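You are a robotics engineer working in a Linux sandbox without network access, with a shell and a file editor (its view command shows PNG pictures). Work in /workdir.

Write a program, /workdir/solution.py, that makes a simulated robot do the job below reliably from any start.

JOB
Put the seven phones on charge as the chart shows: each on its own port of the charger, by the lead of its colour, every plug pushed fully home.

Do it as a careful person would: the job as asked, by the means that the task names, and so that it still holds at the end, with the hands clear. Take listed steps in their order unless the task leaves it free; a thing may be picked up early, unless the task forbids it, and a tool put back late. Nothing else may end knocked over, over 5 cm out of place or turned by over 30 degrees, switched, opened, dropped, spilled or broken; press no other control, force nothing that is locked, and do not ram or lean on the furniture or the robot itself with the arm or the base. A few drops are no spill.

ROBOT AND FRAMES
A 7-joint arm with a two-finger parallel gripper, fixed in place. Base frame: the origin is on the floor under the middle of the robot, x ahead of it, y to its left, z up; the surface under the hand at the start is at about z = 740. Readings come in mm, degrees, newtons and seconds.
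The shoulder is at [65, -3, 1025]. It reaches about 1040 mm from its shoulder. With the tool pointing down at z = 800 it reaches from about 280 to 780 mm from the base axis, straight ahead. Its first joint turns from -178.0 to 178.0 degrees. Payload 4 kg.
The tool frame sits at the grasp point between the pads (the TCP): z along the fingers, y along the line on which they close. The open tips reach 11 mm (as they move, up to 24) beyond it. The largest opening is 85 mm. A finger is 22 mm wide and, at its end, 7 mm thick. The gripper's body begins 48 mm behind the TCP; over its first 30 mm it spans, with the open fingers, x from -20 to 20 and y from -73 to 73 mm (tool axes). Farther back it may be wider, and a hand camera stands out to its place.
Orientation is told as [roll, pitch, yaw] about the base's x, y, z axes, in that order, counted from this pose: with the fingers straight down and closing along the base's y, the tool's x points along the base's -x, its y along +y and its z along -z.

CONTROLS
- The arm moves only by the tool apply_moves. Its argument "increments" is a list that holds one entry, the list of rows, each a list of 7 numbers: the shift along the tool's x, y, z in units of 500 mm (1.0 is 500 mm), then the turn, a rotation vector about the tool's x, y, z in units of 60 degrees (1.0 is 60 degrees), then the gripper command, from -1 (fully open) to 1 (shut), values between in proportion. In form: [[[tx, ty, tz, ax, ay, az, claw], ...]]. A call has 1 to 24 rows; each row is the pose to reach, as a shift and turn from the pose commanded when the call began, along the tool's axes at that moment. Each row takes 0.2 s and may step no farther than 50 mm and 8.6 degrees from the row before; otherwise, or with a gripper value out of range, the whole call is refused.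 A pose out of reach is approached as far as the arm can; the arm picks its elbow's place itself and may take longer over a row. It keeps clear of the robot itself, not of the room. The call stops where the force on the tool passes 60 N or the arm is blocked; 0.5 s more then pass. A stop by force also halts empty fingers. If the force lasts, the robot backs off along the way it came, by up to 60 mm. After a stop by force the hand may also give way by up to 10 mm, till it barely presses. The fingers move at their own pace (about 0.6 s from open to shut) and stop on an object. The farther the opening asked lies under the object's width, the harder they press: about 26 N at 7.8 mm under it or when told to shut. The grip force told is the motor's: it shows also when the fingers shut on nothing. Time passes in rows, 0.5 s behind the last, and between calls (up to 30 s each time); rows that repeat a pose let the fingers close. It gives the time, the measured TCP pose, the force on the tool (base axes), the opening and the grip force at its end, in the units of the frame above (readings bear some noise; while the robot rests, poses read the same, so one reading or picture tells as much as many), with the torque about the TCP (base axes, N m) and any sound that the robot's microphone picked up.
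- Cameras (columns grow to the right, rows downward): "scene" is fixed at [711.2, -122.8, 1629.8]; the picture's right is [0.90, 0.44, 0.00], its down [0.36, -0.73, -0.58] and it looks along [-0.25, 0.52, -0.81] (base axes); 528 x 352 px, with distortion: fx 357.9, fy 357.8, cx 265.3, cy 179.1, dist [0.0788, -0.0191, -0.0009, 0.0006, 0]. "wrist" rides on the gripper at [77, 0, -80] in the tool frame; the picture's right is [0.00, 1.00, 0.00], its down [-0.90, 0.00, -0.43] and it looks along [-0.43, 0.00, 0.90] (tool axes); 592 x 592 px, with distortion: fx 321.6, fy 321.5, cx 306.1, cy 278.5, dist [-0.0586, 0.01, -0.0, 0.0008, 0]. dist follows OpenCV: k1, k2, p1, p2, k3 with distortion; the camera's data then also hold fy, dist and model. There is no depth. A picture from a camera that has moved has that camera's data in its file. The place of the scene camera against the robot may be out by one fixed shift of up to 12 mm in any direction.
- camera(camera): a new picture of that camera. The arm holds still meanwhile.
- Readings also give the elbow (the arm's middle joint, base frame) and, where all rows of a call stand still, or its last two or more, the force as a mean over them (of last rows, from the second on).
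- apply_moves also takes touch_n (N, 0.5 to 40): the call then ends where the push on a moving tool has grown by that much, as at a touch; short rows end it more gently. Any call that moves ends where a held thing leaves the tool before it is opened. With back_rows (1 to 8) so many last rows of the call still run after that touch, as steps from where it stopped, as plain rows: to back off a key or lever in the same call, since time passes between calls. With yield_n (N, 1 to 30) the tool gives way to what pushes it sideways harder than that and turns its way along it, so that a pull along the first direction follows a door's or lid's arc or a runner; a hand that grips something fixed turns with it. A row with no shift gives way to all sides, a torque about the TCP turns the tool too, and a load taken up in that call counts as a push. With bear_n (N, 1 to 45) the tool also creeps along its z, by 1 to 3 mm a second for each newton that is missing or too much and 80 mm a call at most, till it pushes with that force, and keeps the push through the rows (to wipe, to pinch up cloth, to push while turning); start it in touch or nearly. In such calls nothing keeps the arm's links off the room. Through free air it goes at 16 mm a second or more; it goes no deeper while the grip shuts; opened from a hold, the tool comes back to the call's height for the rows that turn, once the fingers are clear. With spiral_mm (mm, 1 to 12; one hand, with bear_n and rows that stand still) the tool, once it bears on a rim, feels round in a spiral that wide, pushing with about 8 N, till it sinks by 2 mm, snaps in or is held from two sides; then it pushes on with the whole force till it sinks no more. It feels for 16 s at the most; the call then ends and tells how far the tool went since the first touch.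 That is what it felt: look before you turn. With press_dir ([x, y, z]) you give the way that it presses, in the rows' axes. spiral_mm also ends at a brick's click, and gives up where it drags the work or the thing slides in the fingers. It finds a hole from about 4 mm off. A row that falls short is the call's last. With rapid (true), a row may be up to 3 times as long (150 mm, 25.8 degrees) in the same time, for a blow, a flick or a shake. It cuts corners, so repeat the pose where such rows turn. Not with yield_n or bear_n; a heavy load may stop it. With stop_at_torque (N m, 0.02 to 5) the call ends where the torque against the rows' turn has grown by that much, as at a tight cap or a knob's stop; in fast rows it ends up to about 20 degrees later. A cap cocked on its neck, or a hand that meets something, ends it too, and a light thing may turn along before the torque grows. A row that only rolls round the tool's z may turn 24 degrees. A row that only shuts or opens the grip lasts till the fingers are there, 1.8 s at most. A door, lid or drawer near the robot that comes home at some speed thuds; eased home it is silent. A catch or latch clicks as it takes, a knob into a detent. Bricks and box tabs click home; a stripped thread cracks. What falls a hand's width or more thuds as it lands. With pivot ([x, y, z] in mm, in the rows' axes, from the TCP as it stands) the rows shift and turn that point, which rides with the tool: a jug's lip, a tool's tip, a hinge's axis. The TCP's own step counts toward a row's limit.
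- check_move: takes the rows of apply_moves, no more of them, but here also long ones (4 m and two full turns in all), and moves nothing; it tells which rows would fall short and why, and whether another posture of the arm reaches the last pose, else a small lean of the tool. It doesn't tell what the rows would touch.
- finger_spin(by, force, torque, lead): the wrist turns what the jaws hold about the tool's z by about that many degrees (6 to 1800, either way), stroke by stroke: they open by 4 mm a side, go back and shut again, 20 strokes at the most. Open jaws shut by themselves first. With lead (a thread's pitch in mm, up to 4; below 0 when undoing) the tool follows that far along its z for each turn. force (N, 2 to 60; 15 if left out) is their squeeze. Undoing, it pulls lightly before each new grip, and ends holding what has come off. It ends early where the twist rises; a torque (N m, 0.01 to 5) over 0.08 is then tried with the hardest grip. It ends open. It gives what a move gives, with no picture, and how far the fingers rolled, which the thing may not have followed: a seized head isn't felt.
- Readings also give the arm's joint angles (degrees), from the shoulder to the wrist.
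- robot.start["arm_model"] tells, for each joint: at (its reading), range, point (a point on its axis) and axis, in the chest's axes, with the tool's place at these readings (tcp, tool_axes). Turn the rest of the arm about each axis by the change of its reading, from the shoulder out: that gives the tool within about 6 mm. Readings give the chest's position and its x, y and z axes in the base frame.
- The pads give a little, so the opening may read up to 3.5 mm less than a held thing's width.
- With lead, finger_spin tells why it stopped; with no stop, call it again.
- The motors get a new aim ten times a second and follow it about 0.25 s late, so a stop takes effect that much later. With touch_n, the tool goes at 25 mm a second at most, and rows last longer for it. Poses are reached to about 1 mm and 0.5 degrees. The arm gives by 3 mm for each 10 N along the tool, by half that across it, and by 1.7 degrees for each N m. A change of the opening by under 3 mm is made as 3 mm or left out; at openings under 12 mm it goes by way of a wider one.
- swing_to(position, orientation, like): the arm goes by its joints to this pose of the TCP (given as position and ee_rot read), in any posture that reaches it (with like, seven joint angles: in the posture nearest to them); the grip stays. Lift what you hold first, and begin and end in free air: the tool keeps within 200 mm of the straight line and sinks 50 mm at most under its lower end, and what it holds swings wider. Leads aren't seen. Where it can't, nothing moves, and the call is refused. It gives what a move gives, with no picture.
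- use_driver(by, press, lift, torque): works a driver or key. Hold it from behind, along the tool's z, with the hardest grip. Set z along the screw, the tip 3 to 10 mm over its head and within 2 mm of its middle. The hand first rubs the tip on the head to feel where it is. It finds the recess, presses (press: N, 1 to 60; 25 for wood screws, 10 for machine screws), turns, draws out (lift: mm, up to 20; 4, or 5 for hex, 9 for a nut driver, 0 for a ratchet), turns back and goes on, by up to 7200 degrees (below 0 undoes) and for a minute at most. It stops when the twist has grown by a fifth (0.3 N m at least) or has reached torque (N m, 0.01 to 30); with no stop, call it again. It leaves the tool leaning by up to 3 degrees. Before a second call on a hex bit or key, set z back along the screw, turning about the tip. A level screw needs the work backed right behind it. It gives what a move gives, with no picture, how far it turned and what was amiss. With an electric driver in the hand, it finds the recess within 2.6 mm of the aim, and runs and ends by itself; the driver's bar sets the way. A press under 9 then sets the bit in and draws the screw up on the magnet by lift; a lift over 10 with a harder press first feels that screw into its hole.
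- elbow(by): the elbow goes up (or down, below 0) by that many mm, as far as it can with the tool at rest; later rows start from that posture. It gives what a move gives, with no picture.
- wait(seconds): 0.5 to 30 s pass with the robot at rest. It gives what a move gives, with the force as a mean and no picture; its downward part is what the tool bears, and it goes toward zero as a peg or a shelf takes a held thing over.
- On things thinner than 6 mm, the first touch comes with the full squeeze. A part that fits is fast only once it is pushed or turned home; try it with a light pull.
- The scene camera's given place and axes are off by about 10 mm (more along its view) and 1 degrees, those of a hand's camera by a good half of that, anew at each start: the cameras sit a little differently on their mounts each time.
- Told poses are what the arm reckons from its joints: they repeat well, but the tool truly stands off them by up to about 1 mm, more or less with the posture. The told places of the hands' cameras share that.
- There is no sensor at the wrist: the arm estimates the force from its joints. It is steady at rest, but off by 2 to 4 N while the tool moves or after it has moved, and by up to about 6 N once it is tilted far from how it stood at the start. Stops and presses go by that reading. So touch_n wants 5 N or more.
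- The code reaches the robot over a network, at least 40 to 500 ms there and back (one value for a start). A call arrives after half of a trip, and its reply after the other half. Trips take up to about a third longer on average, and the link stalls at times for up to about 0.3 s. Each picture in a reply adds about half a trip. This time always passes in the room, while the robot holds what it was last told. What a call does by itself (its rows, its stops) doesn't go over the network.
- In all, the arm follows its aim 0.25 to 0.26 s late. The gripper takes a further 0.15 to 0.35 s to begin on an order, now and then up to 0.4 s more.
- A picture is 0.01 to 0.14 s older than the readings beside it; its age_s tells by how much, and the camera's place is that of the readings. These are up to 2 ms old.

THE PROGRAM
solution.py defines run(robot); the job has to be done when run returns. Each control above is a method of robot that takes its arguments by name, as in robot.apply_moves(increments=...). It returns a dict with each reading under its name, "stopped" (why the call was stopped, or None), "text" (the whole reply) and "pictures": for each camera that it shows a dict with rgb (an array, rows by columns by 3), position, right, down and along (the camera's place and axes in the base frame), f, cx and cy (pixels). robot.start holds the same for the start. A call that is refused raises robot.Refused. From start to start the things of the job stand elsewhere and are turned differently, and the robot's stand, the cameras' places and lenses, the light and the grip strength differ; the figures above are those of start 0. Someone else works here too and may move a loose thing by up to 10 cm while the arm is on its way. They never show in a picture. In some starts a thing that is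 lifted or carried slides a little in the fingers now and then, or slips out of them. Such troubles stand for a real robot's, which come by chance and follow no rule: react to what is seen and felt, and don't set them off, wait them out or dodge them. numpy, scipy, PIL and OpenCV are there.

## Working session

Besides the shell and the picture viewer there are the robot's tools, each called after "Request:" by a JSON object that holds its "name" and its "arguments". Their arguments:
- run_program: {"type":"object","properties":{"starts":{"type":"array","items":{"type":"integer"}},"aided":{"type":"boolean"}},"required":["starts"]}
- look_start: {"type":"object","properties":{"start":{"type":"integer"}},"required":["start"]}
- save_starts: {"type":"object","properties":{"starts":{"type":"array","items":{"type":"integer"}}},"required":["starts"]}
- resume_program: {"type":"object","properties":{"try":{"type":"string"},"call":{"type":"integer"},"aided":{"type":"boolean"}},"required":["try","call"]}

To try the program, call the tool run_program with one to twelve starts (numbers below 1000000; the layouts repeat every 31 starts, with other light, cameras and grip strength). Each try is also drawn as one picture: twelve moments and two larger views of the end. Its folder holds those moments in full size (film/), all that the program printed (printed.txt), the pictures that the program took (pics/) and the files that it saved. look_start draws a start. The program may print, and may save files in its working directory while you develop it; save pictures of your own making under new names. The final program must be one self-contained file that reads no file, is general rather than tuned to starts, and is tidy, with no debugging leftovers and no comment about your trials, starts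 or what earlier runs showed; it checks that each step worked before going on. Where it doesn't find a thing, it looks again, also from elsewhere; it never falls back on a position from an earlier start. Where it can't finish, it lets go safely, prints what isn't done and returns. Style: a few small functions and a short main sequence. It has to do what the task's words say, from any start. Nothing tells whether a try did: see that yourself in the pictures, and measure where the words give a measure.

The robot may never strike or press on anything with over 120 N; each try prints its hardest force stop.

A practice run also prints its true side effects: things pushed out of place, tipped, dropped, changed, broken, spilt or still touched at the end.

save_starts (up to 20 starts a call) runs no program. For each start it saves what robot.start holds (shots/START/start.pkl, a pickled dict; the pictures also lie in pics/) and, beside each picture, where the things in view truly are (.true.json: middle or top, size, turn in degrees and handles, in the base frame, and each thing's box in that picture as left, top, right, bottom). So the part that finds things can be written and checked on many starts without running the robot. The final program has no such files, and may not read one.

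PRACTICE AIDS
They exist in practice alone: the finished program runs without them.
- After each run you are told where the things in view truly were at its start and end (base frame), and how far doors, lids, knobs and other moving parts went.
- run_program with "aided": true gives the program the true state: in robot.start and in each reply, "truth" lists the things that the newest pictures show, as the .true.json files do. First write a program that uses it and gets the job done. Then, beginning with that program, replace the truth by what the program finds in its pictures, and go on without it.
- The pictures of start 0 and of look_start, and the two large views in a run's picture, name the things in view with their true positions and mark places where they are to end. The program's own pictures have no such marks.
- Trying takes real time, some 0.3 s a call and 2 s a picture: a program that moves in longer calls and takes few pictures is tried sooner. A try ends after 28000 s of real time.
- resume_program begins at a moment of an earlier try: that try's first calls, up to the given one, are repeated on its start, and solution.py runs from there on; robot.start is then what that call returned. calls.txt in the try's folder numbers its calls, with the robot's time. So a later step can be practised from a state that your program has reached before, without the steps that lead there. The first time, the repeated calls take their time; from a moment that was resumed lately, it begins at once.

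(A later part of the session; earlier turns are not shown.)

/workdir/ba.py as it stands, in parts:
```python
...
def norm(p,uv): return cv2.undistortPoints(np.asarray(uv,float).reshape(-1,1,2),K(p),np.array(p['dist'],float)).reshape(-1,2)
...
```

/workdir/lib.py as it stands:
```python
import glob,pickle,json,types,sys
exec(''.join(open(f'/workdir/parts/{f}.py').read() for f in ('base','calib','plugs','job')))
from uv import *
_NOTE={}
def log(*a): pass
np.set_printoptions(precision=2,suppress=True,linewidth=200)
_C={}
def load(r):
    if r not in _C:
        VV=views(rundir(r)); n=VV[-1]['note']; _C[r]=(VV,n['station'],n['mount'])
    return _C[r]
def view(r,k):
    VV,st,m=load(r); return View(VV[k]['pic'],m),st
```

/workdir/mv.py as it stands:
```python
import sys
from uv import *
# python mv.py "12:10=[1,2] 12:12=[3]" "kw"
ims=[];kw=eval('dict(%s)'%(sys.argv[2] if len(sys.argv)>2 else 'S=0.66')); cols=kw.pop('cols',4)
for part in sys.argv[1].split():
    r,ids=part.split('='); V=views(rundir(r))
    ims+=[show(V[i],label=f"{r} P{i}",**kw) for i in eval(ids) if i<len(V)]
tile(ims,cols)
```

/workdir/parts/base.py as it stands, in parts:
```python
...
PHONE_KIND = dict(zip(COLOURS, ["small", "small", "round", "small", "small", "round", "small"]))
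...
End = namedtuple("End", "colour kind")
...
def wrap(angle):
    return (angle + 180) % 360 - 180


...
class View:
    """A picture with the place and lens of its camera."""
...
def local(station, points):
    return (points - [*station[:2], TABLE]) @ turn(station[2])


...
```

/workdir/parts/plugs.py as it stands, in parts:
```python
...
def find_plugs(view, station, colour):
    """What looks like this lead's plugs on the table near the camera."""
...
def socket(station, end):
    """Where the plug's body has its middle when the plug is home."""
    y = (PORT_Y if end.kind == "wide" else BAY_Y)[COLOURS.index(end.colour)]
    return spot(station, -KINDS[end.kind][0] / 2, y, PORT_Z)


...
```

Request:
{"name": "run_program", "arguments": {"starts": [2,10,12,25,5,13]}}

```text
start 2: the program ran to its end; ended at 1150 s after 685 calls; force stops 0; side effects: none; picture: runs/014_start2/film.png
truly, at the start (base frame, mm): white phone lead middle [-62.0, 768.0, 742.0]; wide white plug middle [45.0, 781.0, 744.0], turned -71.0 degrees; small white plug middle [30.0, 823.0, 744.0], turned -71.0 degrees; red phone lead middle [103.0, 575.0, 743.0]; wide red plug middle [194.0, 626.0, 744.0], turned -49.0 degrees; small red plug middle [170.0, 662.0, 744.0], turned -49.0 degrees; yellow phone lead middle [137.0, 522.0, 743.0]; wide yellow plug middle [242.0, 551.0, 744.0], turned -64.0 degrees; round yellow plug middle [224.0, 588.0, 744.0], turned -61.0 degrees; blue phone lead middle [262.0, 479.0, 742.0]; wide blue plug middle [369.0, 477.0, 744.0], turned -79.0 degrees; small blue plug middle [361.0, 520.0, 744.0], turned -79.0 degrees; orange phone lead middle [263.0, 318.0, 742.0]; wide orange plug middle [343.0, 391.0, 744.0], turned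 -59.0 degrees; small orange plug middle [365.0, 353.0, 744.0], turned -59.0 degrees; green phone lead middle [423.0, 266.0, 742.0]
truly, at the end (base frame, mm): white phone lead middle [171.0, 633.0, 767.0]; wide white plug middle [327.0, 569.0, 778.0], turned -45.0 degrees; small white plug middle [108.0, 789.0, 777.0], turned -44.0 degrees; red phone lead middle [146.0, 622.0, 750.0]; wide red plug middle [172.0, 701.0, 746.0], turned 6.0 degrees; small red plug middle [166.0, 731.0, 777.0], turned -45.0 degrees; yellow phone lead middle [235.0, 545.0, 756.0]; wide yellow plug middle [365.0, 531.0, 777.0], turned -45.0 degrees; round yellow plug middle [232.0, 680.0, 776.0], turned -43.0 degrees; blue phone lead middle [262.0, 492.0, 757.0]; wide blue plug middle [384.0, 512.0, 777.0], turned -45.0 degrees; small blue plug middle [282.0, 615.0, 777.0], turned -45.0 degrees; orange phone lead middle [374.0, 378.0, 758.0]; wide orange plug middle [404.0, 493.0, 777.0], turned -45.0 degrees; small orange plug middle [487.0, 410.0, 777.0], turned -45.0 degrees; green phone lead middle [415.0, 342.0, 758.0]
Not done: the wide red plug is not home.
Not done: the round yellow plug is not home.

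start 10: the program ran to its end; ended at 1275 s after 901 calls; force stops 0; side effects: none; picture: runs/014_start10/film.png
truly, at the start (base frame, mm): white phone lead middle [450.0, 522.0, 742.0]; wide white plug middle [549.0, 480.0, 744.0], turned -101.0 degrees; small white plug middle [557.0, 523.0, 744.0], turned -101.0 degrees; red phone lead middle [412.0, 423.0, 742.0]; wide red plug middle [513.0, 385.0, 744.0], turned -99.0 degrees; small red plug middle [519.0, 429.0, 744.0], turned -99.0 degrees; yellow phone lead middle [421.0, 324.0, 742.0]; wide yellow plug middle [521.0, 285.0, 744.0], turned -99.0 degrees; round yellow plug middle [531.0, 327.0, 744.0], turned -99.0 degrees; blue phone lead middle [461.0, 137.0, 743.0]; wide blue plug middle [564.0, 168.0, 745.0], turned -62.0 degrees; small blue plug middle [542.0, 206.0, 744.0], turned -61.0 degrees; orange phone lead middle [486.0, 80.0, 743.0]; wide orange plug middle [592.0, 89.0, 744.0], turned -94.0 degrees; small orange plug middle [587.0, 46.0, 744.0], turned -95.0 degrees; green phone lead middle [481.0, -105.0, 744.0]
truly, at the end (base frame, mm): white phone lead middle [568.0, 376.0, 767.0]; wide white plug middle [634.0, 221.0, 778.0], turned -90.0 degrees; small white plug middle [634.0, 531.0, 777.0], turned -90.0 degrees; red phone lead middle [549.0, 322.0, 761.0]; wide red plug middle [634.0, 194.0, 778.0], turned -90.0 degrees; small red plug middle [634.0, 449.0, 777.0], turned -90.0 degrees; yellow phone lead middle [539.0, 267.0, 758.0]; wide yellow plug middle [634.0, 167.0, 777.0], turned -90.0 degrees; round yellow plug middle [638.0, 366.0, 777.0], turned -90.0 degrees; blue phone lead middle [552.0, 174.0, 756.0]; wide blue plug middle [634.0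, 140.0, 777.0], turned -89.0 degrees; small blue plug middle [634.0, 285.0, 777.0], turned -89.0 degrees; orange phone lead middle [540.0, 27.0, 758.0]; wide orange plug middle [537.0, -15.0, 749.0], turned -129.0 degrees; small orange plug middle [632.0, -8.0, 777.0], turned -78.0 degrees; green phone lead middle [536.0, 0.0, 758.0]
call limit

start 12: the program ran to its end; ended at 988 s after 681 calls; force stops 0; side effects: none; picture: runs/014_start12/film.png
truly, at the start (base frame, mm): white phone lead middle [135.0, 592.0, 742.0]; wide white plug middle [177.0, 691.0, 744.0], turned -11.0 degrees; small white plug middle [134.0, 699.0, 744.0], turned -11.0 degrees; red phone lead middle [178.0, 455.0, 743.0]; wide red plug middle [223.0, 552.0, 745.0], turned -13.0 degrees; small red plug middle [180.0, 563.0, 744.0], turned -13.0 degrees; yellow phone lead middle [229.0, 483.0, 743.0]; wide yellow plug middle [318.0, 543.0, 744.0], turned -44.0 degrees; round yellow plug middle [289.0, 577.0, 744.0], turned -44.0 degrees; blue phone lead middle [304.0, 365.0, 742.0]; wide blue plug middle [402.0, 411.0, 744.0], turned -53.0 degrees; small blue plug middle [375.0, 446.0, 744.0], turned -53.0 degrees; orange phone lead middle [407.0, 368.0, 742.0]; wide orange plug middle [476.0, 455.0, 744.0], turned -61.0 degrees; small orange plug middle [498.0, 416.0, 744.0], turned -61.0 degrees; green phone lead middle [494.0, 229.0, 743.0]
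truly, at the end (base frame, mm): white phone lead middle [277.0, 597.0, 765.0]; wide white plug middle [433.0, 534.0, 778.0], turned -45.0 degrees; small white plug middle [214.0, 753.0, 777.0], turned -43.0 degrees; red phone lead middle [304.0, 545.0, 758.0]; wide red plug middle [452.0, 515.0, 777.0], turned -45.0 degrees; small red plug middle [273.0, 695.0, 777.0], turned -44.0 degrees; yellow phone lead middle [332.0, 504.0, 757.0]; wide yellow plug middle [471.0, 496.0, 777.0], turned -45.0 degrees; round yellow plug middle [333.0, 639.0, 777.0], turned -44.0 degrees; blue phone lead middle [373.0, 453.0, 756.0]; wide blue plug middle [490.0, 477.0, 777.0], turned -45.0 degrees; small blue plug middle [388.0, 579.0, 777.0], turned -44.0 degrees; orange phone lead middle [487.0, 336.0, 759.0]; wide orange plug middle [510.0, 457.0, 777.0], turned -45.0 degrees; small orange plug middle [594.0, 374.0, 777.0], turned -45.0 degrees; green phone lead middle [522.0, 311.0, 757.0]
Not done: the wide black plug is not home.

start 25: the program ran to its end; ended at 731 s after 523 calls; force stops 0; side effects: none; picture: runs/014_start25/film.png
truly, at the start (base frame, mm): white phone lead middle [-38.0, 677.0, 742.0]; wide white plug middle [59.0, 723.0, 744.0], turned -53.0 degrees; small white plug middle [32.0, 758.0, 744.0], turned -53.0 degrees; red phone lead middle [31.0, 618.0, 742.0]; wide red plug middle [136.0, 641.0, 744.0], turned -65.0 degrees; small red plug middle [118.0, 681.0, 744.0], turned -65.0 degrees; yellow phone lead middle [227.0, 502.0, 744.0]; wide yellow plug middle [289.0, 588.0, 744.0], turned -24.0 degrees; round yellow plug middle [251.0, 611.0, 744.0], turned -22.0 degrees; blue phone lead middle [243.0, 403.0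, 743.0]; wide blue plug middle [348.0, 435.0, 744.0], turned -63.0 degrees; small blue plug middle [323.0, 470.0, 745.0], turned -66.0 degrees; orange phone lead middle [362.0, 341.0, 742.0]; wide orange plug middle [409.0, 438.0, 744.0], turned -38.0 degrees; small orange plug middle [443.0, 411.0, 744.0], turned -38.0 degrees; green phone lead middle [439.0, 259.0, 742.0]
truly, at the end (base frame, mm): white phone lead middle [206.0, 668.0, 766.0]; wide white plug middle [363.0, 605.0, 777.0], turned -45.0 degrees; small white plug middle [144.0, 824.0, 777.0], turned -45.0 degrees; red phone lead middle [232.0, 616.0, 759.0]; wide red plug middle [382.0, 586.0, 777.0], turned -45.0 degrees; small red plug middle [201.0, 766.0, 777.0], turned -45.0 degrees; yellow phone lead middle [265.0, 578.0, 758.0]; wide yellow plug middle [401.0, 567.0, 777.0], turned -45.0 degrees; round yellow plug middle [261.0, 711.0, 782.0], turned -45.0 degrees; blue phone lead middle [320.0, 521.0, 759.0]; wide blue plug middle [420.0, 547.0, 777.0], turned -45.0 degrees; small blue plug middle [318.0, 650.0, 777.0], turned -44.0 degrees; orange phone lead middle [409.0, 413.0, 759.0]; wide orange plug middle [439.0, 528.0, 778.0], turned -45.0 degrees; small orange plug middle [522.0, 445.0, 777.0], turned -45.0 degrees; green phone lead middle [451.0, 377.0, 759.0]

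start 5: the program ran to its end; ended at 802 s after 549 calls; force stops 0; side effects: none; picture: runs/014_start5/film.png
truly, at the start (base frame, mm): white phone lead middle [86.0, 672.0, 742.0]; wide white plug middle [181.0, 721.0, 744.0], turned -51.0 degrees; small white plug middle [153.0, 755.0, 744.0], turned -51.0 degrees; red phone lead middle [157.0, 490.0, 742.0]; wide red plug middle [220.0, 577.0, 744.0], turned -24.0 degrees; small red plug middle [180.0, 595.0, 744.0], turned -24.0 degrees; yellow phone lead middle [254.0, 435.0, 742.0]; wide yellow plug middle [324.0, 516.0, 744.0], turned -29.0 degrees; round yellow plug middle [287.0, 540.0, 744.0], turned -29.0 degrees; blue phone lead middle [323.0, 376.0, 742.0]; wide blue plug middle [404.0, 446.0, 744.0], turned -37.0 degrees; small blue plug middle [369.0, 473.0, 744.0], turned -37.0 degrees; orange phone lead middle [383.0, 289.0, 743.0]; wide orange plug middle [429.0, 386.0, 744.0], turned -38.0 degrees; small orange plug middle [464.0, 359.0, 745.0], turned -38.0 degrees; green phone lead middle [444.0, 298.0, 743.0]
truly, at the end (base frame, mm): white phone lead middle [241.0, 632.0, 767.0]; wide white plug middle [398.0, 569.0, 778.0], turned -45.0 degrees; small white plug middle [179.0, 789.0, 777.0], turned -45.0 degrees; red phone lead middle [266.0, 581.0, 760.0]; wide red plug middle [417.0, 550.0, 777.0], turned -45.0 degrees; small red plug middle [237.0, 731.0, 777.0], turned -45.0 degrees; yellow phone lead middle [298.0, 535.0, 759.0]; wide yellow plug middle [436.0, 531.0, 777.0], turned -45.0 degrees; round yellow plug middle [298.0, 675.0, 777.0], turned -45.0 degrees; blue phone lead middle [332.0, 492.0, 757.0]; wide blue plug middle [455.0, 512.0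, 777.0], turned -46.0 degrees; small blue plug middle [353.0, 614.0, 777.0], turned -44.0 degrees; orange phone lead middle [432.0, 406.0, 759.0]; wide orange plug middle [474.0, 493.0, 777.0], turned -45.0 degrees; small orange plug middle [555.0, 410.0, 777.0], turned -55.0 degrees; green phone lead middle [485.0, 347.0, 756.0]

start 13: the program ran to its end; ended at 1152 s after 732 calls; force stops 0; side effects: none; picture: runs/014_start13/film.png
truly, at the start (base frame, mm): white phone lead middle [34.0, 634.0, 742.0]; wide white plug middle [125.0, 691.0, 744.0], turned -46.0 degrees; small white plug middle [95.0, 722.0, 744.0], turned -46.0 degrees; red phone lead middle [117.0, 426.0, 743.0]; wide red plug middle [156.0, 525.0, 745.0], turned -9.0 degrees; small red plug middle [113.0, 534.0, 744.0], turned -10.0 degrees; yellow phone lead middle [173.0, 468.0, 744.0]; wide yellow plug middle [240.0, 540.0, 744.0], turned -37.0 degrees; round yellow plug middle [207.0, 569.0, 744.0], turned -37.0 degrees; blue phone lead middle [319.0, 371.0, 743.0]; wide blue plug middle [381.0, 462.0, 744.0], turned -23.0 degrees; small blue plug middle [338.0, 473.0, 744.0], turned -22.0 degrees; orange phone lead middle [287.0, 313.0, 743.0]; wide orange plug middle [388.0, 399.0, 745.0], turned -63.0 degrees; small orange plug middle [386.0, 245.0, 744.0], turned -111.0 degrees; green phone lead middle [445.0, 223.0, 743.0]
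truly, at the end (base frame, mm): white phone lead middle [206.0, 597.0, 767.0]; wide white plug middle [363.0, 534.0, 778.0], turned -45.0 degrees; small white plug middle [143.0, 753.0, 777.0], turned -45.0 degrees; red phone lead middle [188.0, 571.0, 750.0]; wide red plug middle [248.0, 632.0, 746.0], turned 3.0 degrees; small red plug middle [201.0, 695.0, 777.0], turned -43.0 degrees; yellow phone lead middle [278.0, 529.0, 759.0]; wide yellow plug middle [401.0, 496.0, 777.0], turned -45.0 degrees; round yellow plug middle [260.0, 638.0, 784.0], turned -46.0 degrees; blue phone lead middle [317.0, 447.0, 755.0]; wide blue plug middle [420.0, 477.0, 777.0], turned -45.0 degrees; small blue plug middle [317.0, 579.0, 777.0], turned -45.0 degrees; orange phone lead middle [400.0, 360.0, 755.0]; wide orange plug middle [439.0, 458.0, 777.0], turned -45.0 degrees; small orange plug middle [522.0, 375.0, 777.0], turned -45.0 degrees; green phone lead middle [445.0, 297.0, 760.0]
Not done: the wide red plug is not home.
Not done: the round green plug is not home.
```

```bash
cd /workdir; python ls.py 14:25 | cut -c1-260 | sed 1d | grep -v "P[0-9]* {[^}]*}$"; echo; python ls.py 14:13 | cut -c1-260 | sed 1d| grep -v "P[0-9]* {[^}]*}$"
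```

```text
20 red small plug [25 -15 0] P10 {re s -128,308,-21 1.26;w -145,267,-20 1.24} P11 w13.4 P12 P2.0*
43 red wide park [-16 0 0] P14 {re w -130,243,-60 1.25} P15 w16.3 SET
60 yellow round plug [68 -10 0] P16 {ye w -74,122,21 1.15;r -87,164,22 1.15} P17 w10.9 P18 P1.7*
83 yellow wide park [60 0 0] P20 {ye w -39,119,14 1.09} P21 w16.3 SET
101 blue small plug [-3 0 0] P23 {bl s -120,47,-47 1.19} P24 way(-5,8 0.092>0.015) w13.4 P25 P-4.8 P-4.8 P1.8*
136 blue wide park [-1 0 0] P26 {bl w -138,-25,-65 1.17} P27 way(-5,4 0.073>0.013) w16.3 SET
156 black small plug [54 0 0] P29 {bl s -147,-312,9 1.13;w -153,-268,8 1.13} P30 way(0,-8 0.038>0.018) w13.4 P31 P2.0*
179 green round plug [54 0 0] P32 {gr w -100,-178,9 1.22;r -92,-222,9 1.17} P33 w11.2 P34 P2.4*
202 green wide park [-283 0 0] P36 {gr w -86,-165,31 1.24} P37 w16.3 SET
223 orange small plug [-309 0 0] P38 {or w -95,-69,7 1.24;s -89,-113,7 1.2} P39 w13.4 P40 P-4.3 P-4.1 P2.7*
255 orange wide park [-280 0 0] P42 {or w -87,-64,34 1.13} P43 w16.3 SET
271 white wide park [37 -10 0] P44 {wh s -134,424,-8 1.14;w -142,380,-7 0.84} P45 tilt(-2 z2.0 0.76) way(-10,-8 0.26>0.024) w16.3 SET
293 white small plug [37 -30 0] P46 {wh s -133,424,-6 1.12;w -139,351,-2 0.91} P47 w13.4 P48 P-3.7 P-2.8 P4.5*
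329 blue wide plug [19 0 0] P50 {bl w -82,80,-26 1.16} P51 way(-5,8 0.151>0.009) w16.3 P52 P1.8*
354 yellow wide plug [60 0 0] P54 {ye w -50,214,13 1.1} P55 w16.3 P56 P-2.4*
378 red wide plug [7 0 0] P58 {re w -92,242,-37 1.24} P59 w16.3 P60 P1.4*
402 white wide plug [-11 0 0] P62 {wh w -128,308,-55 1.15} P63 way(0,8 0.051>0.022) w16.3 P64 L[-11.9, -1.12, 0.53] P1.3*
428 orange wide plug [-272 0 0] P66 {or w -99,-87,43 1.12} P67 w16.3 P68 P1.5*
455 green wide plug [-275 0 0] P70 {gr w -98,-169,39 1.18} P71 way(-5,0 0.045>0.026) w16.3 P72 P1.3*
480 black wide plug [-250 0 0] P74 {bl w -138,-244,64 1.06} P75 way(-5,-4 0.033>0.025) w16.3 P76 P-7.3 P-7.8 P1.9* P77 P78 P79 P80 P81
523 CHECK whs 0.85/-0.25 whw 1.0/-0.0 res 1.13/-0.0 rew 1.12/-0.5 yer 0.55/-2.5 yew 1.12/-0.75 bls 1.15/-0.75 blw 1.11/-0.75 ors 1.01/-0.25 orw 1.23/-0.5 grr 1.2/-1.0 grw 1.28/-0.75 bls 0.94/-1.0 blw 0.72/-0.75

18 red small plug [79 0 0] P9 {re s -186,258,35 1.27;w -162,220,37 1.26} P10 w13.7 P11 P-5.4 P-5.0 L[-9.59, -0.51, 2.39] !reach P-1.1 !reach
51 red wide park [58 0 0] P13 {re w -144,212,13 1.24} P14 w16.8 SET
69 yellow round plug [17 0 0] P16 {ye r -83,222,-29 1.2;w -93,174,-22 1.15} P17 w11.2 P18 P2.0*
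92 yellow wide park [9 0 0] P20 {ye w -72,156,-36 1.13} P21 w16.4 SET
110 blue small plug [69 0 0] P22 {bl s -69,56,24 1.22;w -48,17,22 1.16} P23 way(-5,-8 0.085>0.022) w13.7 P24 P2.6*
134 blue wide park [67 0 0] P25 {bl w -46,16,19 1.16} P26 way(-10,-8 0.222>0.022) w16.8 SET
153 black small plug [35 0 0] P27 {bl w -118,-245,-12 1.19;s -122,-292,-9 1.12} P28 way(0,-8 0.048>0.022) w13.7 P29 P2.4*
180 black wide park [-299 0 0] P31 {bl w -102,-224,14 1.1} P32 way(0,-8 0.039>0.021) w16.4 SET
202 green round plug [-298 0 0] P33 {gr w -78,-147,25 1.26;r -65,-192,28 1.2;r -79,-197,-168 0.7} P34 w10.8 P35 P2.9*
225 green wide park [-290 0 0] P36 {gr w -78,-148,26 1.23;r -158,-277,-176 0.69} P37 way(-5,-8 0.079>0.01) w16.4 SET
243 orange small plug [-22 0 0] P38 {or s -198,-139,-70 1.24;w -112,-8,-35 1.23} P39 w13.7 P40 P1.8*
270 orange wide park [47 0 0] P42 {or w -46,14,2 1.15} P43 way(-5,0 0.092>0.026) w16.4 SET
290 white small plug [44 -15 0] P45 {wh s -66,404,-1 1.16;w -68,360,-1 1.03} P46 way(0,8 0.042>0.023) w13.7 P47 P1.8*
315 blue wide plug [81 0 0] P49 {bl w -59,74,32 1.19} P50 tilt(4 z3.5 1.1) way(-5,-12 0.136>0.024) w16.4 P51 P0.2*
341 yellow wide plug [5 0 0] P53 {ye w -85,160,-39 1.12} P54 w16.4 P55 P1.4*
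361 red wide plug [44.9 0 0] P56 {re } P57 P58 P59 P60 {re w -42,206,28 1.09} {wh w -67,359,0 1.18} {or w -81,-120,-25 1.2} {bl w -77,-238,33 0.82} {gr w -92,-161,30 1.27}
371 red wide plug [73 0 0] P61 {re w -43,208,16 1.0} P62 tilt(8 z4.5 0.95) way(-20,8 0.398>0.008) w0.0
387 red wide plug [64 -10 0] P64 {re w -23,212,34 0.99} P65 tilt(4 z3.5 0.92) way(-25,8 0.62>0.015) !slip w0.0
403 red wide plug [64 -25 -8] P67 {re w -21,231,52 0.92} P68
407 red wide plug None
407 white wide plug [45 0 0] P69 {wh w -68,360,1 1.17} P70 way(-5,8 0.059>0.021) w16.4 P71 P1.0*
428 orange wide plug [20 0 0] P72 {or w -81,-118,-36 1.15} P73 tilt(9 z6.0 0.94) w16.4 P74 P-10.8 L[-12.2, -0.39, -0.56] P-2.9*
454 green wide plug [-285 0 0] P75 {gr w -92,-162,29 1.22;r -166,-285,-174 0.69} P76 way(-5,-4 0.071>0.028) w16.4 P77 P1.6*
481 black wide plug [-341 0 0] P79 {bl w -79,-232,-20 0.99} P80 tilt(3 z4.0 0.85) way(5,-4 0.106>0.025) DOWN[0.58, 0.24, 1.68] w0.0
499 black wide plug [-334 0 0] P82 {bl w -71,-211,-19 0.97} P83 tilt(-2 z4.5 0.77) way(0,-12 0.291>0.024) low(0:2.2) low(-38:-1.2) w1.6
518 black wide plug [-328 0 0] P85 {bl w -44,-203,-12 0.93} P86 tilt(2 z3.0 0.74) way(0,12 0.28>0.01) w0.0
534 black wide plug [-330 0 0] P88 {bl w -49,-218,-17 0.89} P89 tilt(-7 z7.0 0.72) way(5,12 0.371>0.02) w0.0
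550 black wide plug [-332 0 0] P91 {bl w -43,-236,-20 1.0} P92 tilt(4 z4.0 0.85) way(5,-8 0.124>0.01) low(0:2.4) low(-38:-1.2) w0.0 P93 P94 P95 P96 P97
579 CHECK whs 1.0/-0.0 whw 1.24/0.25 res 1.16/0.25 rew 0.0/14.0 yer 0.31/-0.25 yew 1.18/-0.75 bls 1.25/-0.75 blw 1.03/-0.5 ors 1.14/-1.0 orw 1.22/-0.75 grr 1.05/-2.75 grw 1.24/-0.75 bls 1.0/-1.25 blw 0.0/14.0 P98 P99 P100 P101 {re w -20,231,53 1.13} {bl w -29,
587 yellow round plug None
587 red wide plug None
587 black wide plug [-134 0 0] P102 {bl } P103 P104 P105 P106 {re w -21,230,52 1.15} {bl w -26,-206,-13 0.9} {ye r -10,239,-173 0.71}
601 black wide plug [32 0 0] P107 {bl w -26,-207,-14 0.99} P108 tilt(-4 z5.0 0.8) way(-15,16 0.445>0.019) low(0:4.3) low(-38:-0.9) w16.8 P109 P-10.7 P-9.1 P-8.8 P-7.9 P-6.7 SET
655 black wide plug [18 0 0] P111 {bl w -99,-273,-22 1.08} P112 tilt(17 z5.5 0.96) way(0,8 0.038>0.023) w16.4 P113 P-7.3 P2.8* P114 P115 P116 P117 P118
692 CHECK whs 1.09/-0.0 whw 1.29/1.0 res 1.19/0.75 rew 0.0/14.0 yer 0.6/-1.5 yew 1.13/-0.25 bls 1.23/-0.25 blw 1.03/0.25 ors 1.22/-0.5 orw 1.13/-0.5 grr 0.42/14.0 grw 1.13/-0.0 bls 0.98/-0.75 blw 0.88/0.25 P119 P120 P121 P122 {re w -20,230,51 1.13} {gr r -16,-
700 red wide plug None
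702 green round plug None P124 P125 P126 P127 P128
712 CHECK whs 1.11/-0.0 whw 1.28/1.0 res 1.2/1.0 rew 0.0/14.0 yer 0.65/-1.5 yew 1.14/-0.5 bls 1.24/-0.25 blw 1.04/0.25 ors 1.2/-0.25 orw 1.15/-0.25 grr 0.41/14.0 grw 1.13/-0.0 bls 0.98/-0.75 blw 0.68/-0.0 P129 P130 P131 P132 {re w -20,230,50 1.14} {gr r -16,-2
720 red wide plug None
722 green round plug None P134 P135 P136 P137 P138
732 CHECK whs 1.07/0.25 whw 1.28/0.75 res 1.14/0.75 rew 0.0/14.0 yer 0.7/-1.25 yew 1.12/-0.75 bls 1.25/-0.0 blw 1.03/-0.0 ors 1.2/-0.5 orw 1.13/-0.5 grr 0.39/14.0 grw 1.14/-0.25 bls 0.98/-0.75 blw 0.68/-0.0
```

```bash
cd /workdir; python mv.py "14:25=[54,78] 14:13=[53,56,64,67,94,116]" "crop=(60,540,60,500),S=0.82,cols=4"
```

```text
(no output)
```

View /workdir/v/a.png

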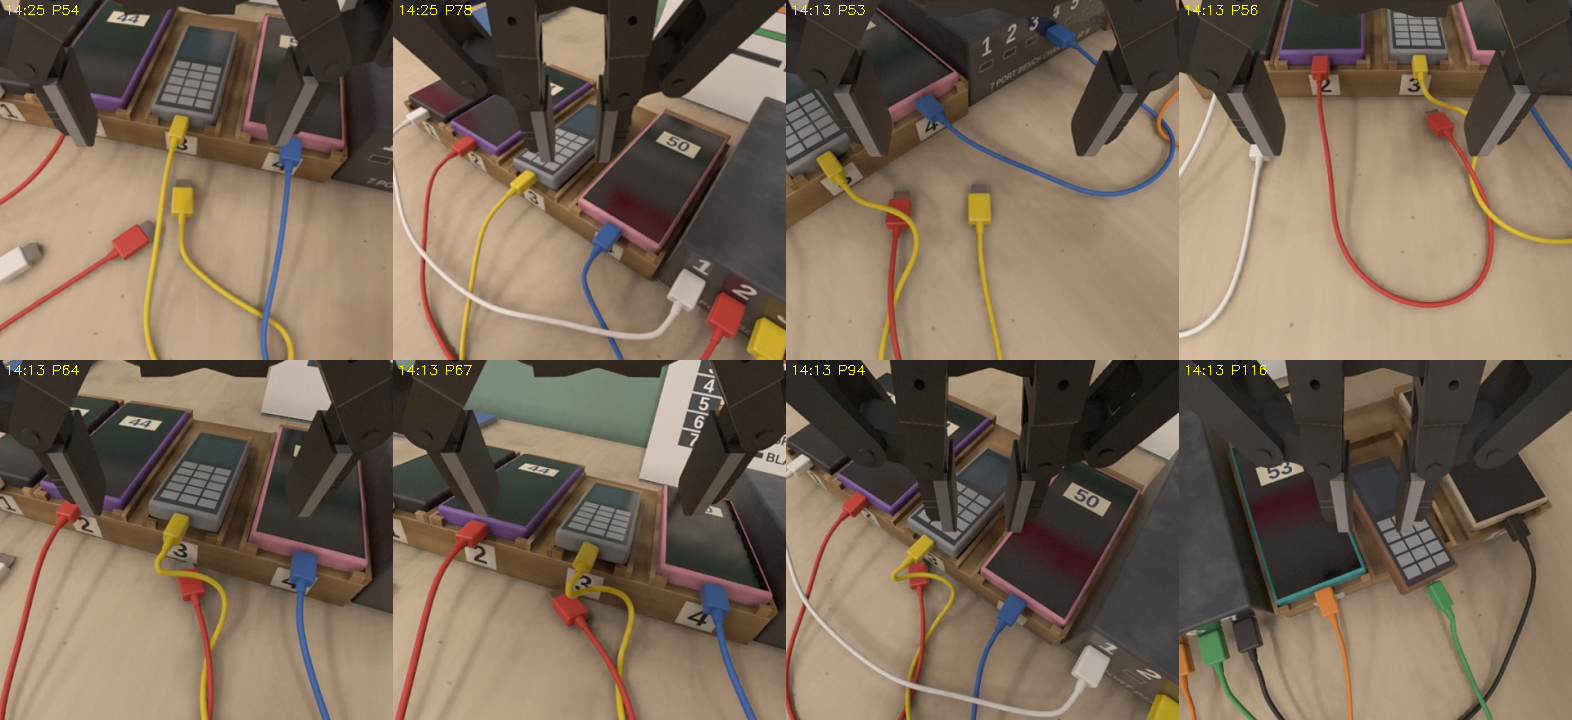

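```bash
cd /workdir; cat > tl.py <<'E'
from lib import *
# timeline of lying plugs: python tl.py 14:25 yellow,red [from to]
r=sys.argv[1]; VV,st,m=load(r); a,b=map(int,sys.argv[3:5]) if len(sys.argv)>4 else (0,999)
for c in sys.argv[2].split(','):
    last={}; line=c+':'
    for d in VV[5:]:
        if not a<=d['k']<=b: continue
        v=View(d['pic'],m)
        for p in find_plugs(v,st,c):
            if p.score<.9 or np.linalg.norm(np.cross(p.at-v.at,socket(st,End(c,PHONE_KIND[c]))-v.at))<14*np.linalg.norm(p.at-v.at): continue
            k=p.end.kind; q=np.r_[local(st,p.at)[:2],wrap(p.yaw-st[2])]
            if k not in last or np.abs(q-last[k][0]).max()>9:
                line+=f" [{k[0]} P{last[k][1] if k in last else ''}-{d['k']} {q[0]:.0f},{q[1]:.0f},{q[2]:.0f}]"; last[k]=[q,0]
            last[k][1]=d['k']
    print(line)
E
(python tl.py 14:25 red,yellow,blue 0 62 > /tmp/a.txt &  python tl.py 14:13 red,yellow,black 0 80 > /tmp/b.txt; wait); cat /tmp/a.txt /tmp/b.txt
```

```text
red: [w P-6 -145,267,-21] [s P-6 -129,308,-20] [w P11-12 -133,250,-56] [w P15-16 -96,248,-38]
yellow: [r P-5 -73,120,19] [r P5-6 -88,163,23] [w P-7 -75,122,21] [w P17-18 -50,122,21] [w P18-19 -39,118,15] [w P21-23 -86,194,24] [w P23-25 -62,211,2] [w P25-50 -53,219,-11] [w P50-53 -51,214,15]
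blue: [w P-5 -141,-29,-18] [s P-5 -133,14,-20] [s P8-9 -141,-30,-22] [s P9-15 -133,13,-16] [w P8-19 -141,-26,-39] [s P17-19 -129,37,-57] [s P21-22 -120,48,-48] [w P24-26 -138,-25,-65] [w P27-39 -82,80,-26]
red: [w P-5 -162,220,35] [s P-5 -186,257,34] [w P10-11 -2,309,3] [w P11-12 -144,212,13] [w P14-15 -116,248,-9] [w P17-18 -74,210,-29] [w P18-19 -52,208,-41] [w P54-57 -42,206,28] [w P57-58 -42,208,18] [w P62-63 -24,213,34] [w P65-66 -21,231,49]
yellow: [w P-5 -93,171,9] [r P-5 -98,215,10] [w P14-15 -92,174,-23] [r P13-15 -83,222,-28] [w P18-19 -72,156,-36] [w P21-22 -85,161,-37]
black: [w P-7 -119,-247,-11] [s P-7 -121,-293,-11] [s P28-29 -105,-231,7] [w P28-30 -103,-224,16] [w P32-33 -121,-250,18] [w P34-75 -77,-240,35] [w P75-78 -79,-230,-26]
```

```bash
cd /workdir; python mv.py "14:25=[14,16,20,22,26,44] 14:13=[13,15,17,20,22,45]" "crop=(0,592,100,592),S=0.45,cols=6"
```

```text
(no output)
```

View /workdir/v/a.png

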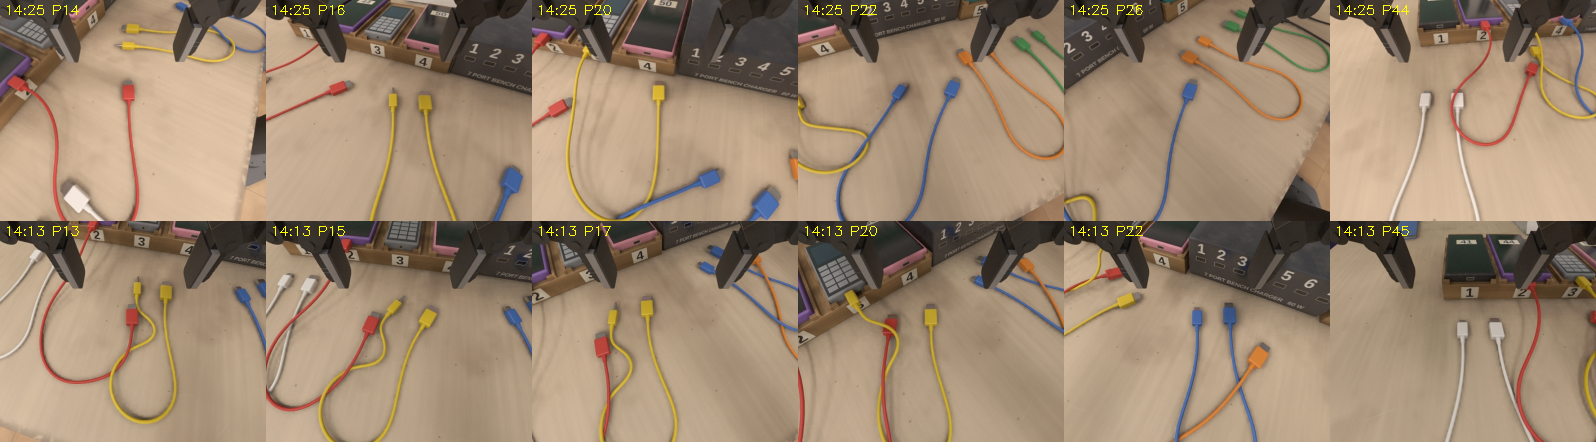

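```bash
cd /workdir; for s in 2 5 10 12; do echo "== $s"; python ls.py 14:$s 0 640| cut -c1-200 | sed 1d | grep -v "P[0-9]* {[^}]*}$" | grep -E "P-[0-9.]+ |low|w0.0|w1\.|None|CHECK|tilt|PRESS|LOST"; done;  python mv.py "14:13=[6,9,10,12]" "crop=(0,592,0,592),S=0.66,cols=4"
```

```text
== 2
57 yellow round plug [15 0 0] P15 {ye r -94,184,-29 1.15;w -87,131,-26 1.13} P16 w11.1 P17 P1.7*
77 yellow wide park [19 0 0] P18 {ye w -87,131,-27 1.12} P19 way(-5,0 0.037>0.02) w16.6 SET
264 white wide park [34 -25 0] P44 {wh s -39,471,-26 1.05;w -59,431,-25 1.05} P45 tilt(-2 z3.5 1.02) way(-5,8 0.061>0.022) w16.3 SET
342 yellow wide plug [8 0 0] P55 {ye w -95,165,-39 1.09} P56 w16.3 P57 P1.7*
366 red wide plug [75 0 0] P59 {re s -43,241,24 0.96} P60 low(0:5.2) low(-38:-0.2) DOWN[-2.04, -4.04, -0.55]
383 red wide plug [59 -10 0] P62 {re w -21,260,45 1.07} P63 tilt(-1 z4.0 0.96) way(-20,0 0.316>0.014) low(0:4.8) low(-38:-0.4) DOWN[-13.11, -16.73, -1.92]
399 red wide plug [60 -25 0] P64 {re w -20,265,49 1.0} P65 tilt(-2 z4.0 0.91) way(-20,-20 0.421>0.013) w19.6
413 red wide plug [64 -35 -8] P66 {re w -19,270,50 0.9} P67 tilt(-2 z4.0 0.82) way(-20,28 0.378>0.016) w19.6
429 red wide plug None
431 white wide plug [9 0 0] P69 {wh w -96,332,-35 1.1} P70 tilt(-2 z3.5 1.03) way(-5,4 0.033>0.024) w16.3 P71 L[-12.17, 0.94, -0.51] P-0.4*
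534 CHECK whs 0.95/-0.0 whw 0.98/1.5 res 1.15/-0.25 rew 0.0/14.0 yer 0.39/-4.0 yew 1.13/0.5 bls 1.19/0.25 blw 1.06/0.25 ors 1.08/0.25 orw 1.22/0.5 grr 1.17/-0.5 grw 1.25/0.5 bls 0.95/-0.0 blw 0.73/0.5
558 red wide plug [60 -30 0] P100 {re w -20,271,49 0.93} P101 tilt(0 z4.5 0.84) way(-5,28 0.407>0.017) w19.6
577 red wide plug None P102 P103 P104 P105 P106
587 CHECK whs 1.01/0.25 whw 1.25/1.25 res 1.11/-0.0 rew 0.0/14.0 yer 0.44/-4.0 yew 1.07/-0.0 bls 1.22/0.25 blw 0.96/0.25 ors 1.16/0.5 orw 1.1/0.25 grr 1.15/-0.0 grw 1.05/0.25 bls 0.97/0.25 blw 0.63/0.
611 red wide plug [63 -35 -8] P119 {re w -19,273,48 0.89} P120 tilt(-1 z4.5 0.82) way(-20,28 0.39>0.016) w18.9
626 red wide plug None P121 P122 P123 P124 P125
== 5
100 yellow round plug [61 -10 0] P20 {ye w -101,95,16 1.14;r -112,138,16 1.12} P21 w11.2 P22 P1.1*
125 yellow wide park [2 0 0] P24 {ye w -90,96,-43 1.16} P25 w16.4 SET
143 blue small plug [53 0 0] P26 {bl s -98,34,7 1.21;w -93,-10,8 1.21} P27 way(-5,4 0.052>0.016) w13.5 P28 P-4.5 P-5.1 P1.3*
266 orange small plug [-297 0 0] P42 {or w -118,-71,8 1.21;s -127,-118,17 1.12} P43 w13.5 P44 P-4.8 P-0.2*
342 yellow wide plug [5 0 0] P53 {ye w -97,168,-40 1.13;r -147,304,167 0.68} P54 w16.4 P55 L[-14.31, 0.63, -0.68] P-12.6 P-12.6 L[-14.25, 1.27, -0.08] P-12.8 L[-14.03, -0.11, -0.58] P-12.4 L[-14.53, 2
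393 yellow wide plug [6 0 0] P57 {ye w -98,168,-39 1.12} P58 w16.9 P59 P0.8*
491 green wide plug [29 0 0] P73 {gr w -61,-188,-15 1.26} P74 tilt(4 z3.5 1.14) way(-5,0 0.045>0.016) w16.9 P75 P0.2*
549 CHECK whs 1.08/1.25 whw 1.29/0.75 res 1.19/1.0 rew 1.14/-0.0 yer 1.03/-0.25 yew 1.1/-0.5 bls 1.25/-0.0 blw 1.03/0.5 ors 0.51/1.5 orw 1.11/-0.5 grr 1.16/-1.0 grw 1.07/-0.5 bls 0.93/-1.25 blw 0.66/-
== 10
83 yellow round plug [-13 0 0] P19 {ye r -117,188,-10 1.22;w -125,144,-10 1.18} P20 w11.2 P21 P2.2*
105 yellow wide park [-48 0 0] P23 {ye w -114,135,-48 1.14} P24 w16.8 SET
256 orange wide park None
258 blue wide plug [49 0 0] P47 {bl w -83,104,46 1.19} P48 tilt(5 z3.5 1.13) way(-5,16 0.156>0.003) w16.5 P49 P0.6*
282 yellow wide plug [-39 0 0] P51 {ye w -98,167,-40 1.12} P52 w16.8 P53 P0.4*
352 orange wide plug None
377 black wide plug [4 0 0] P66 {bl w -63,-202,5 1.14} P67 way(-5,12 0.068>0.025) w16.8 P68 P-7.0 P-7.2 P-9.7 P-5.7 P-4.3 SET
466 CHECK whs 1.01/1.25 whw 1.04/1.25 res 1.22/1.25 rew 1.17/0.75 yer 1.0/0.5 yew 1.22/0.75 bls 1.26/0.75 blw 1.1/0.75 ors 1.13/0.25 orw 0.0/14.0 grr 1.2/-0.5 grw 1.27/0.5 bls 0.88/-0.75 blw 0.63/1.0 
474 orange wide plug [-370 -10 0] P82 {or w -19,-68,-30 0.85} P83 way(-10,-4 0.265>0.027) low(0:6.7) low(-38:-1.1) DOWN[-19.06, -0.27, -1.09]
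490 orange wide plug [-360 0 0] P84 {or w -26,-75,-44 0.73} P85 tilt(-4 z1.5 0.66) way(-5,8 0.182>0.015) w16.8 SET
512 orange wide plug [-18 0 0] P87 {or w -87,-119,-19 0.84;w -120,-109,156 0.68} P88 tilt(-10 z8.5 0.87) way(-5,0 0.034>0.002) w2.5
526 orange wide plug [-19 0 0] P89 {or w -83,-130,-33 0.93;s -111,-113,156 0.68} P90 tilt(-3 z5.0 1.04) way(-10,0 0.142>0.008) w16.8 P91 L[-13.48, 0.49, -0.6] P-4.8 P-0.9 P0.6 P1.8 P1.4 SET
575 orange wide plug [-44 0 0] P93 {or w -166,-116,-35 0.78} P94 tilt(19 z7.0 0.85) way(-5,0 0.042>0.005) low(0:4.0) low(-38:2.7) low(32:2.4) low(-58:3.9) DOWN[-45.16, 36.26, 6.91]
597 orange wide plug [-35 0 0] P95 {or w -169,-102,-20 1.15} P96 tilt(3 z4.5 1.11) low(0:2.8) low(-38:0.3) w1.5
627 CHECK whs 0.98/1.75 whw 1.29/1.5 res 1.23/1.75 rew 1.14/0.75 yer 1.05/0.75 yew 1.08/0.5 bls 1.26/1.0 blw 1.0/1.0 ors 0.02/3.5 orw 0.0/14.0 grr 1.2/0.25 grw 0.0/14.0 bls 0.97/-0.0 blw -0.0/14.0 P10
== 12
40 red wide park [48 0 0] P13 {re w -99,227,3 1.26} P14 low(0:4.0) low(-38:0.2) w16.6 SET
62 yellow round plug [24 0 0] P16 {ye w -85,171,-13 1.21;r -74,214,-20 1.19} P17 w10.7 P18 P3.2*
84 blue small plug [37 0 0] P20 {bl s -112,60,-8 1.23;w -119,16,-8 1.2} P21 way(-5,0 0.038>0.019) w13.7 P22 P-3.5 L[-9.71, -0.26, -0.59] P-2.2 P4.9*
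292 white small plug [83 -15 0] P49 {wh w -120,351,4 1.19;s -111,406,22 1.13} P50 w13.7 P51 P-3.3 P-2.2 P4.2*
346 yellow wide plug [31 0 0] P55 {ye w -83,170,-17 1.17} P56 w16.3 P57 P1.6*
369 red wide plug [54 0 0] P59 {re s -40,216,5 0.85} P60 tilt(16 z4.0 0.86) way(0,-4 0.17>0.01) w0.0
386 red wide plug [86 0 0] P62 {re w -42,265,41 1.22} P63 w16.3 P64 P-1.8 P-1.5 P-4.4 P-3.2 P-2.5 SET
433 red wide plug [-227 0 0] P66 {re w -133,322,80 1.1} P67 tilt(17 z4.0 1.1) w16.3 P68 P0.2*
539 black wide plug [-338 0 0] P82 {bl w -74,-231,-20 0.92} P83 tilt(-3 z5.0 0.74) way(5,-4 0.162>0.027) w0.0
555 black wide plug [-332 0 0] P85 {bl w -66,-209,-13 1.01} P86 tilt(-5 z4.0 0.77) way(0,12 0.311>0.02) w0.0
571 black wide plug [-333 0 0] P88 {bl s -68,-228,-26 0.77} P89 tilt(9 z2.0 0.66) way(0,-8 0.24>0.015) w0.0
587 black wide plug [-331 0 0] P91 {bl w -60,-207,-14 0.95} P92 tilt(0 z3.0 0.72) way(5,12 0.27>0.027) w0.0
603 black wide plug [-337 0 0] P94 {bl s -65,-227,-21 0.96} P95 tilt(-1 z6.0 0.7) way(0,-8 0.243>0.024) w0.0 P96 P97 P98 P99 P100
627 CHECK whs 1.0/-0.75 whw 1.17/-0.0 res 1.14/-1.0 rew 1.08/-1.25 yer 0.95/-0.25 yew 1.1/-1.5 bls 1.25/-0.5 blw 1.02/-0.75 ors 1.09/0.25 orw 1.21/-1.25 grr 1.15/-0.0 grw 1.16/-0.75 bls 0.9/0.25 blw 0
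```

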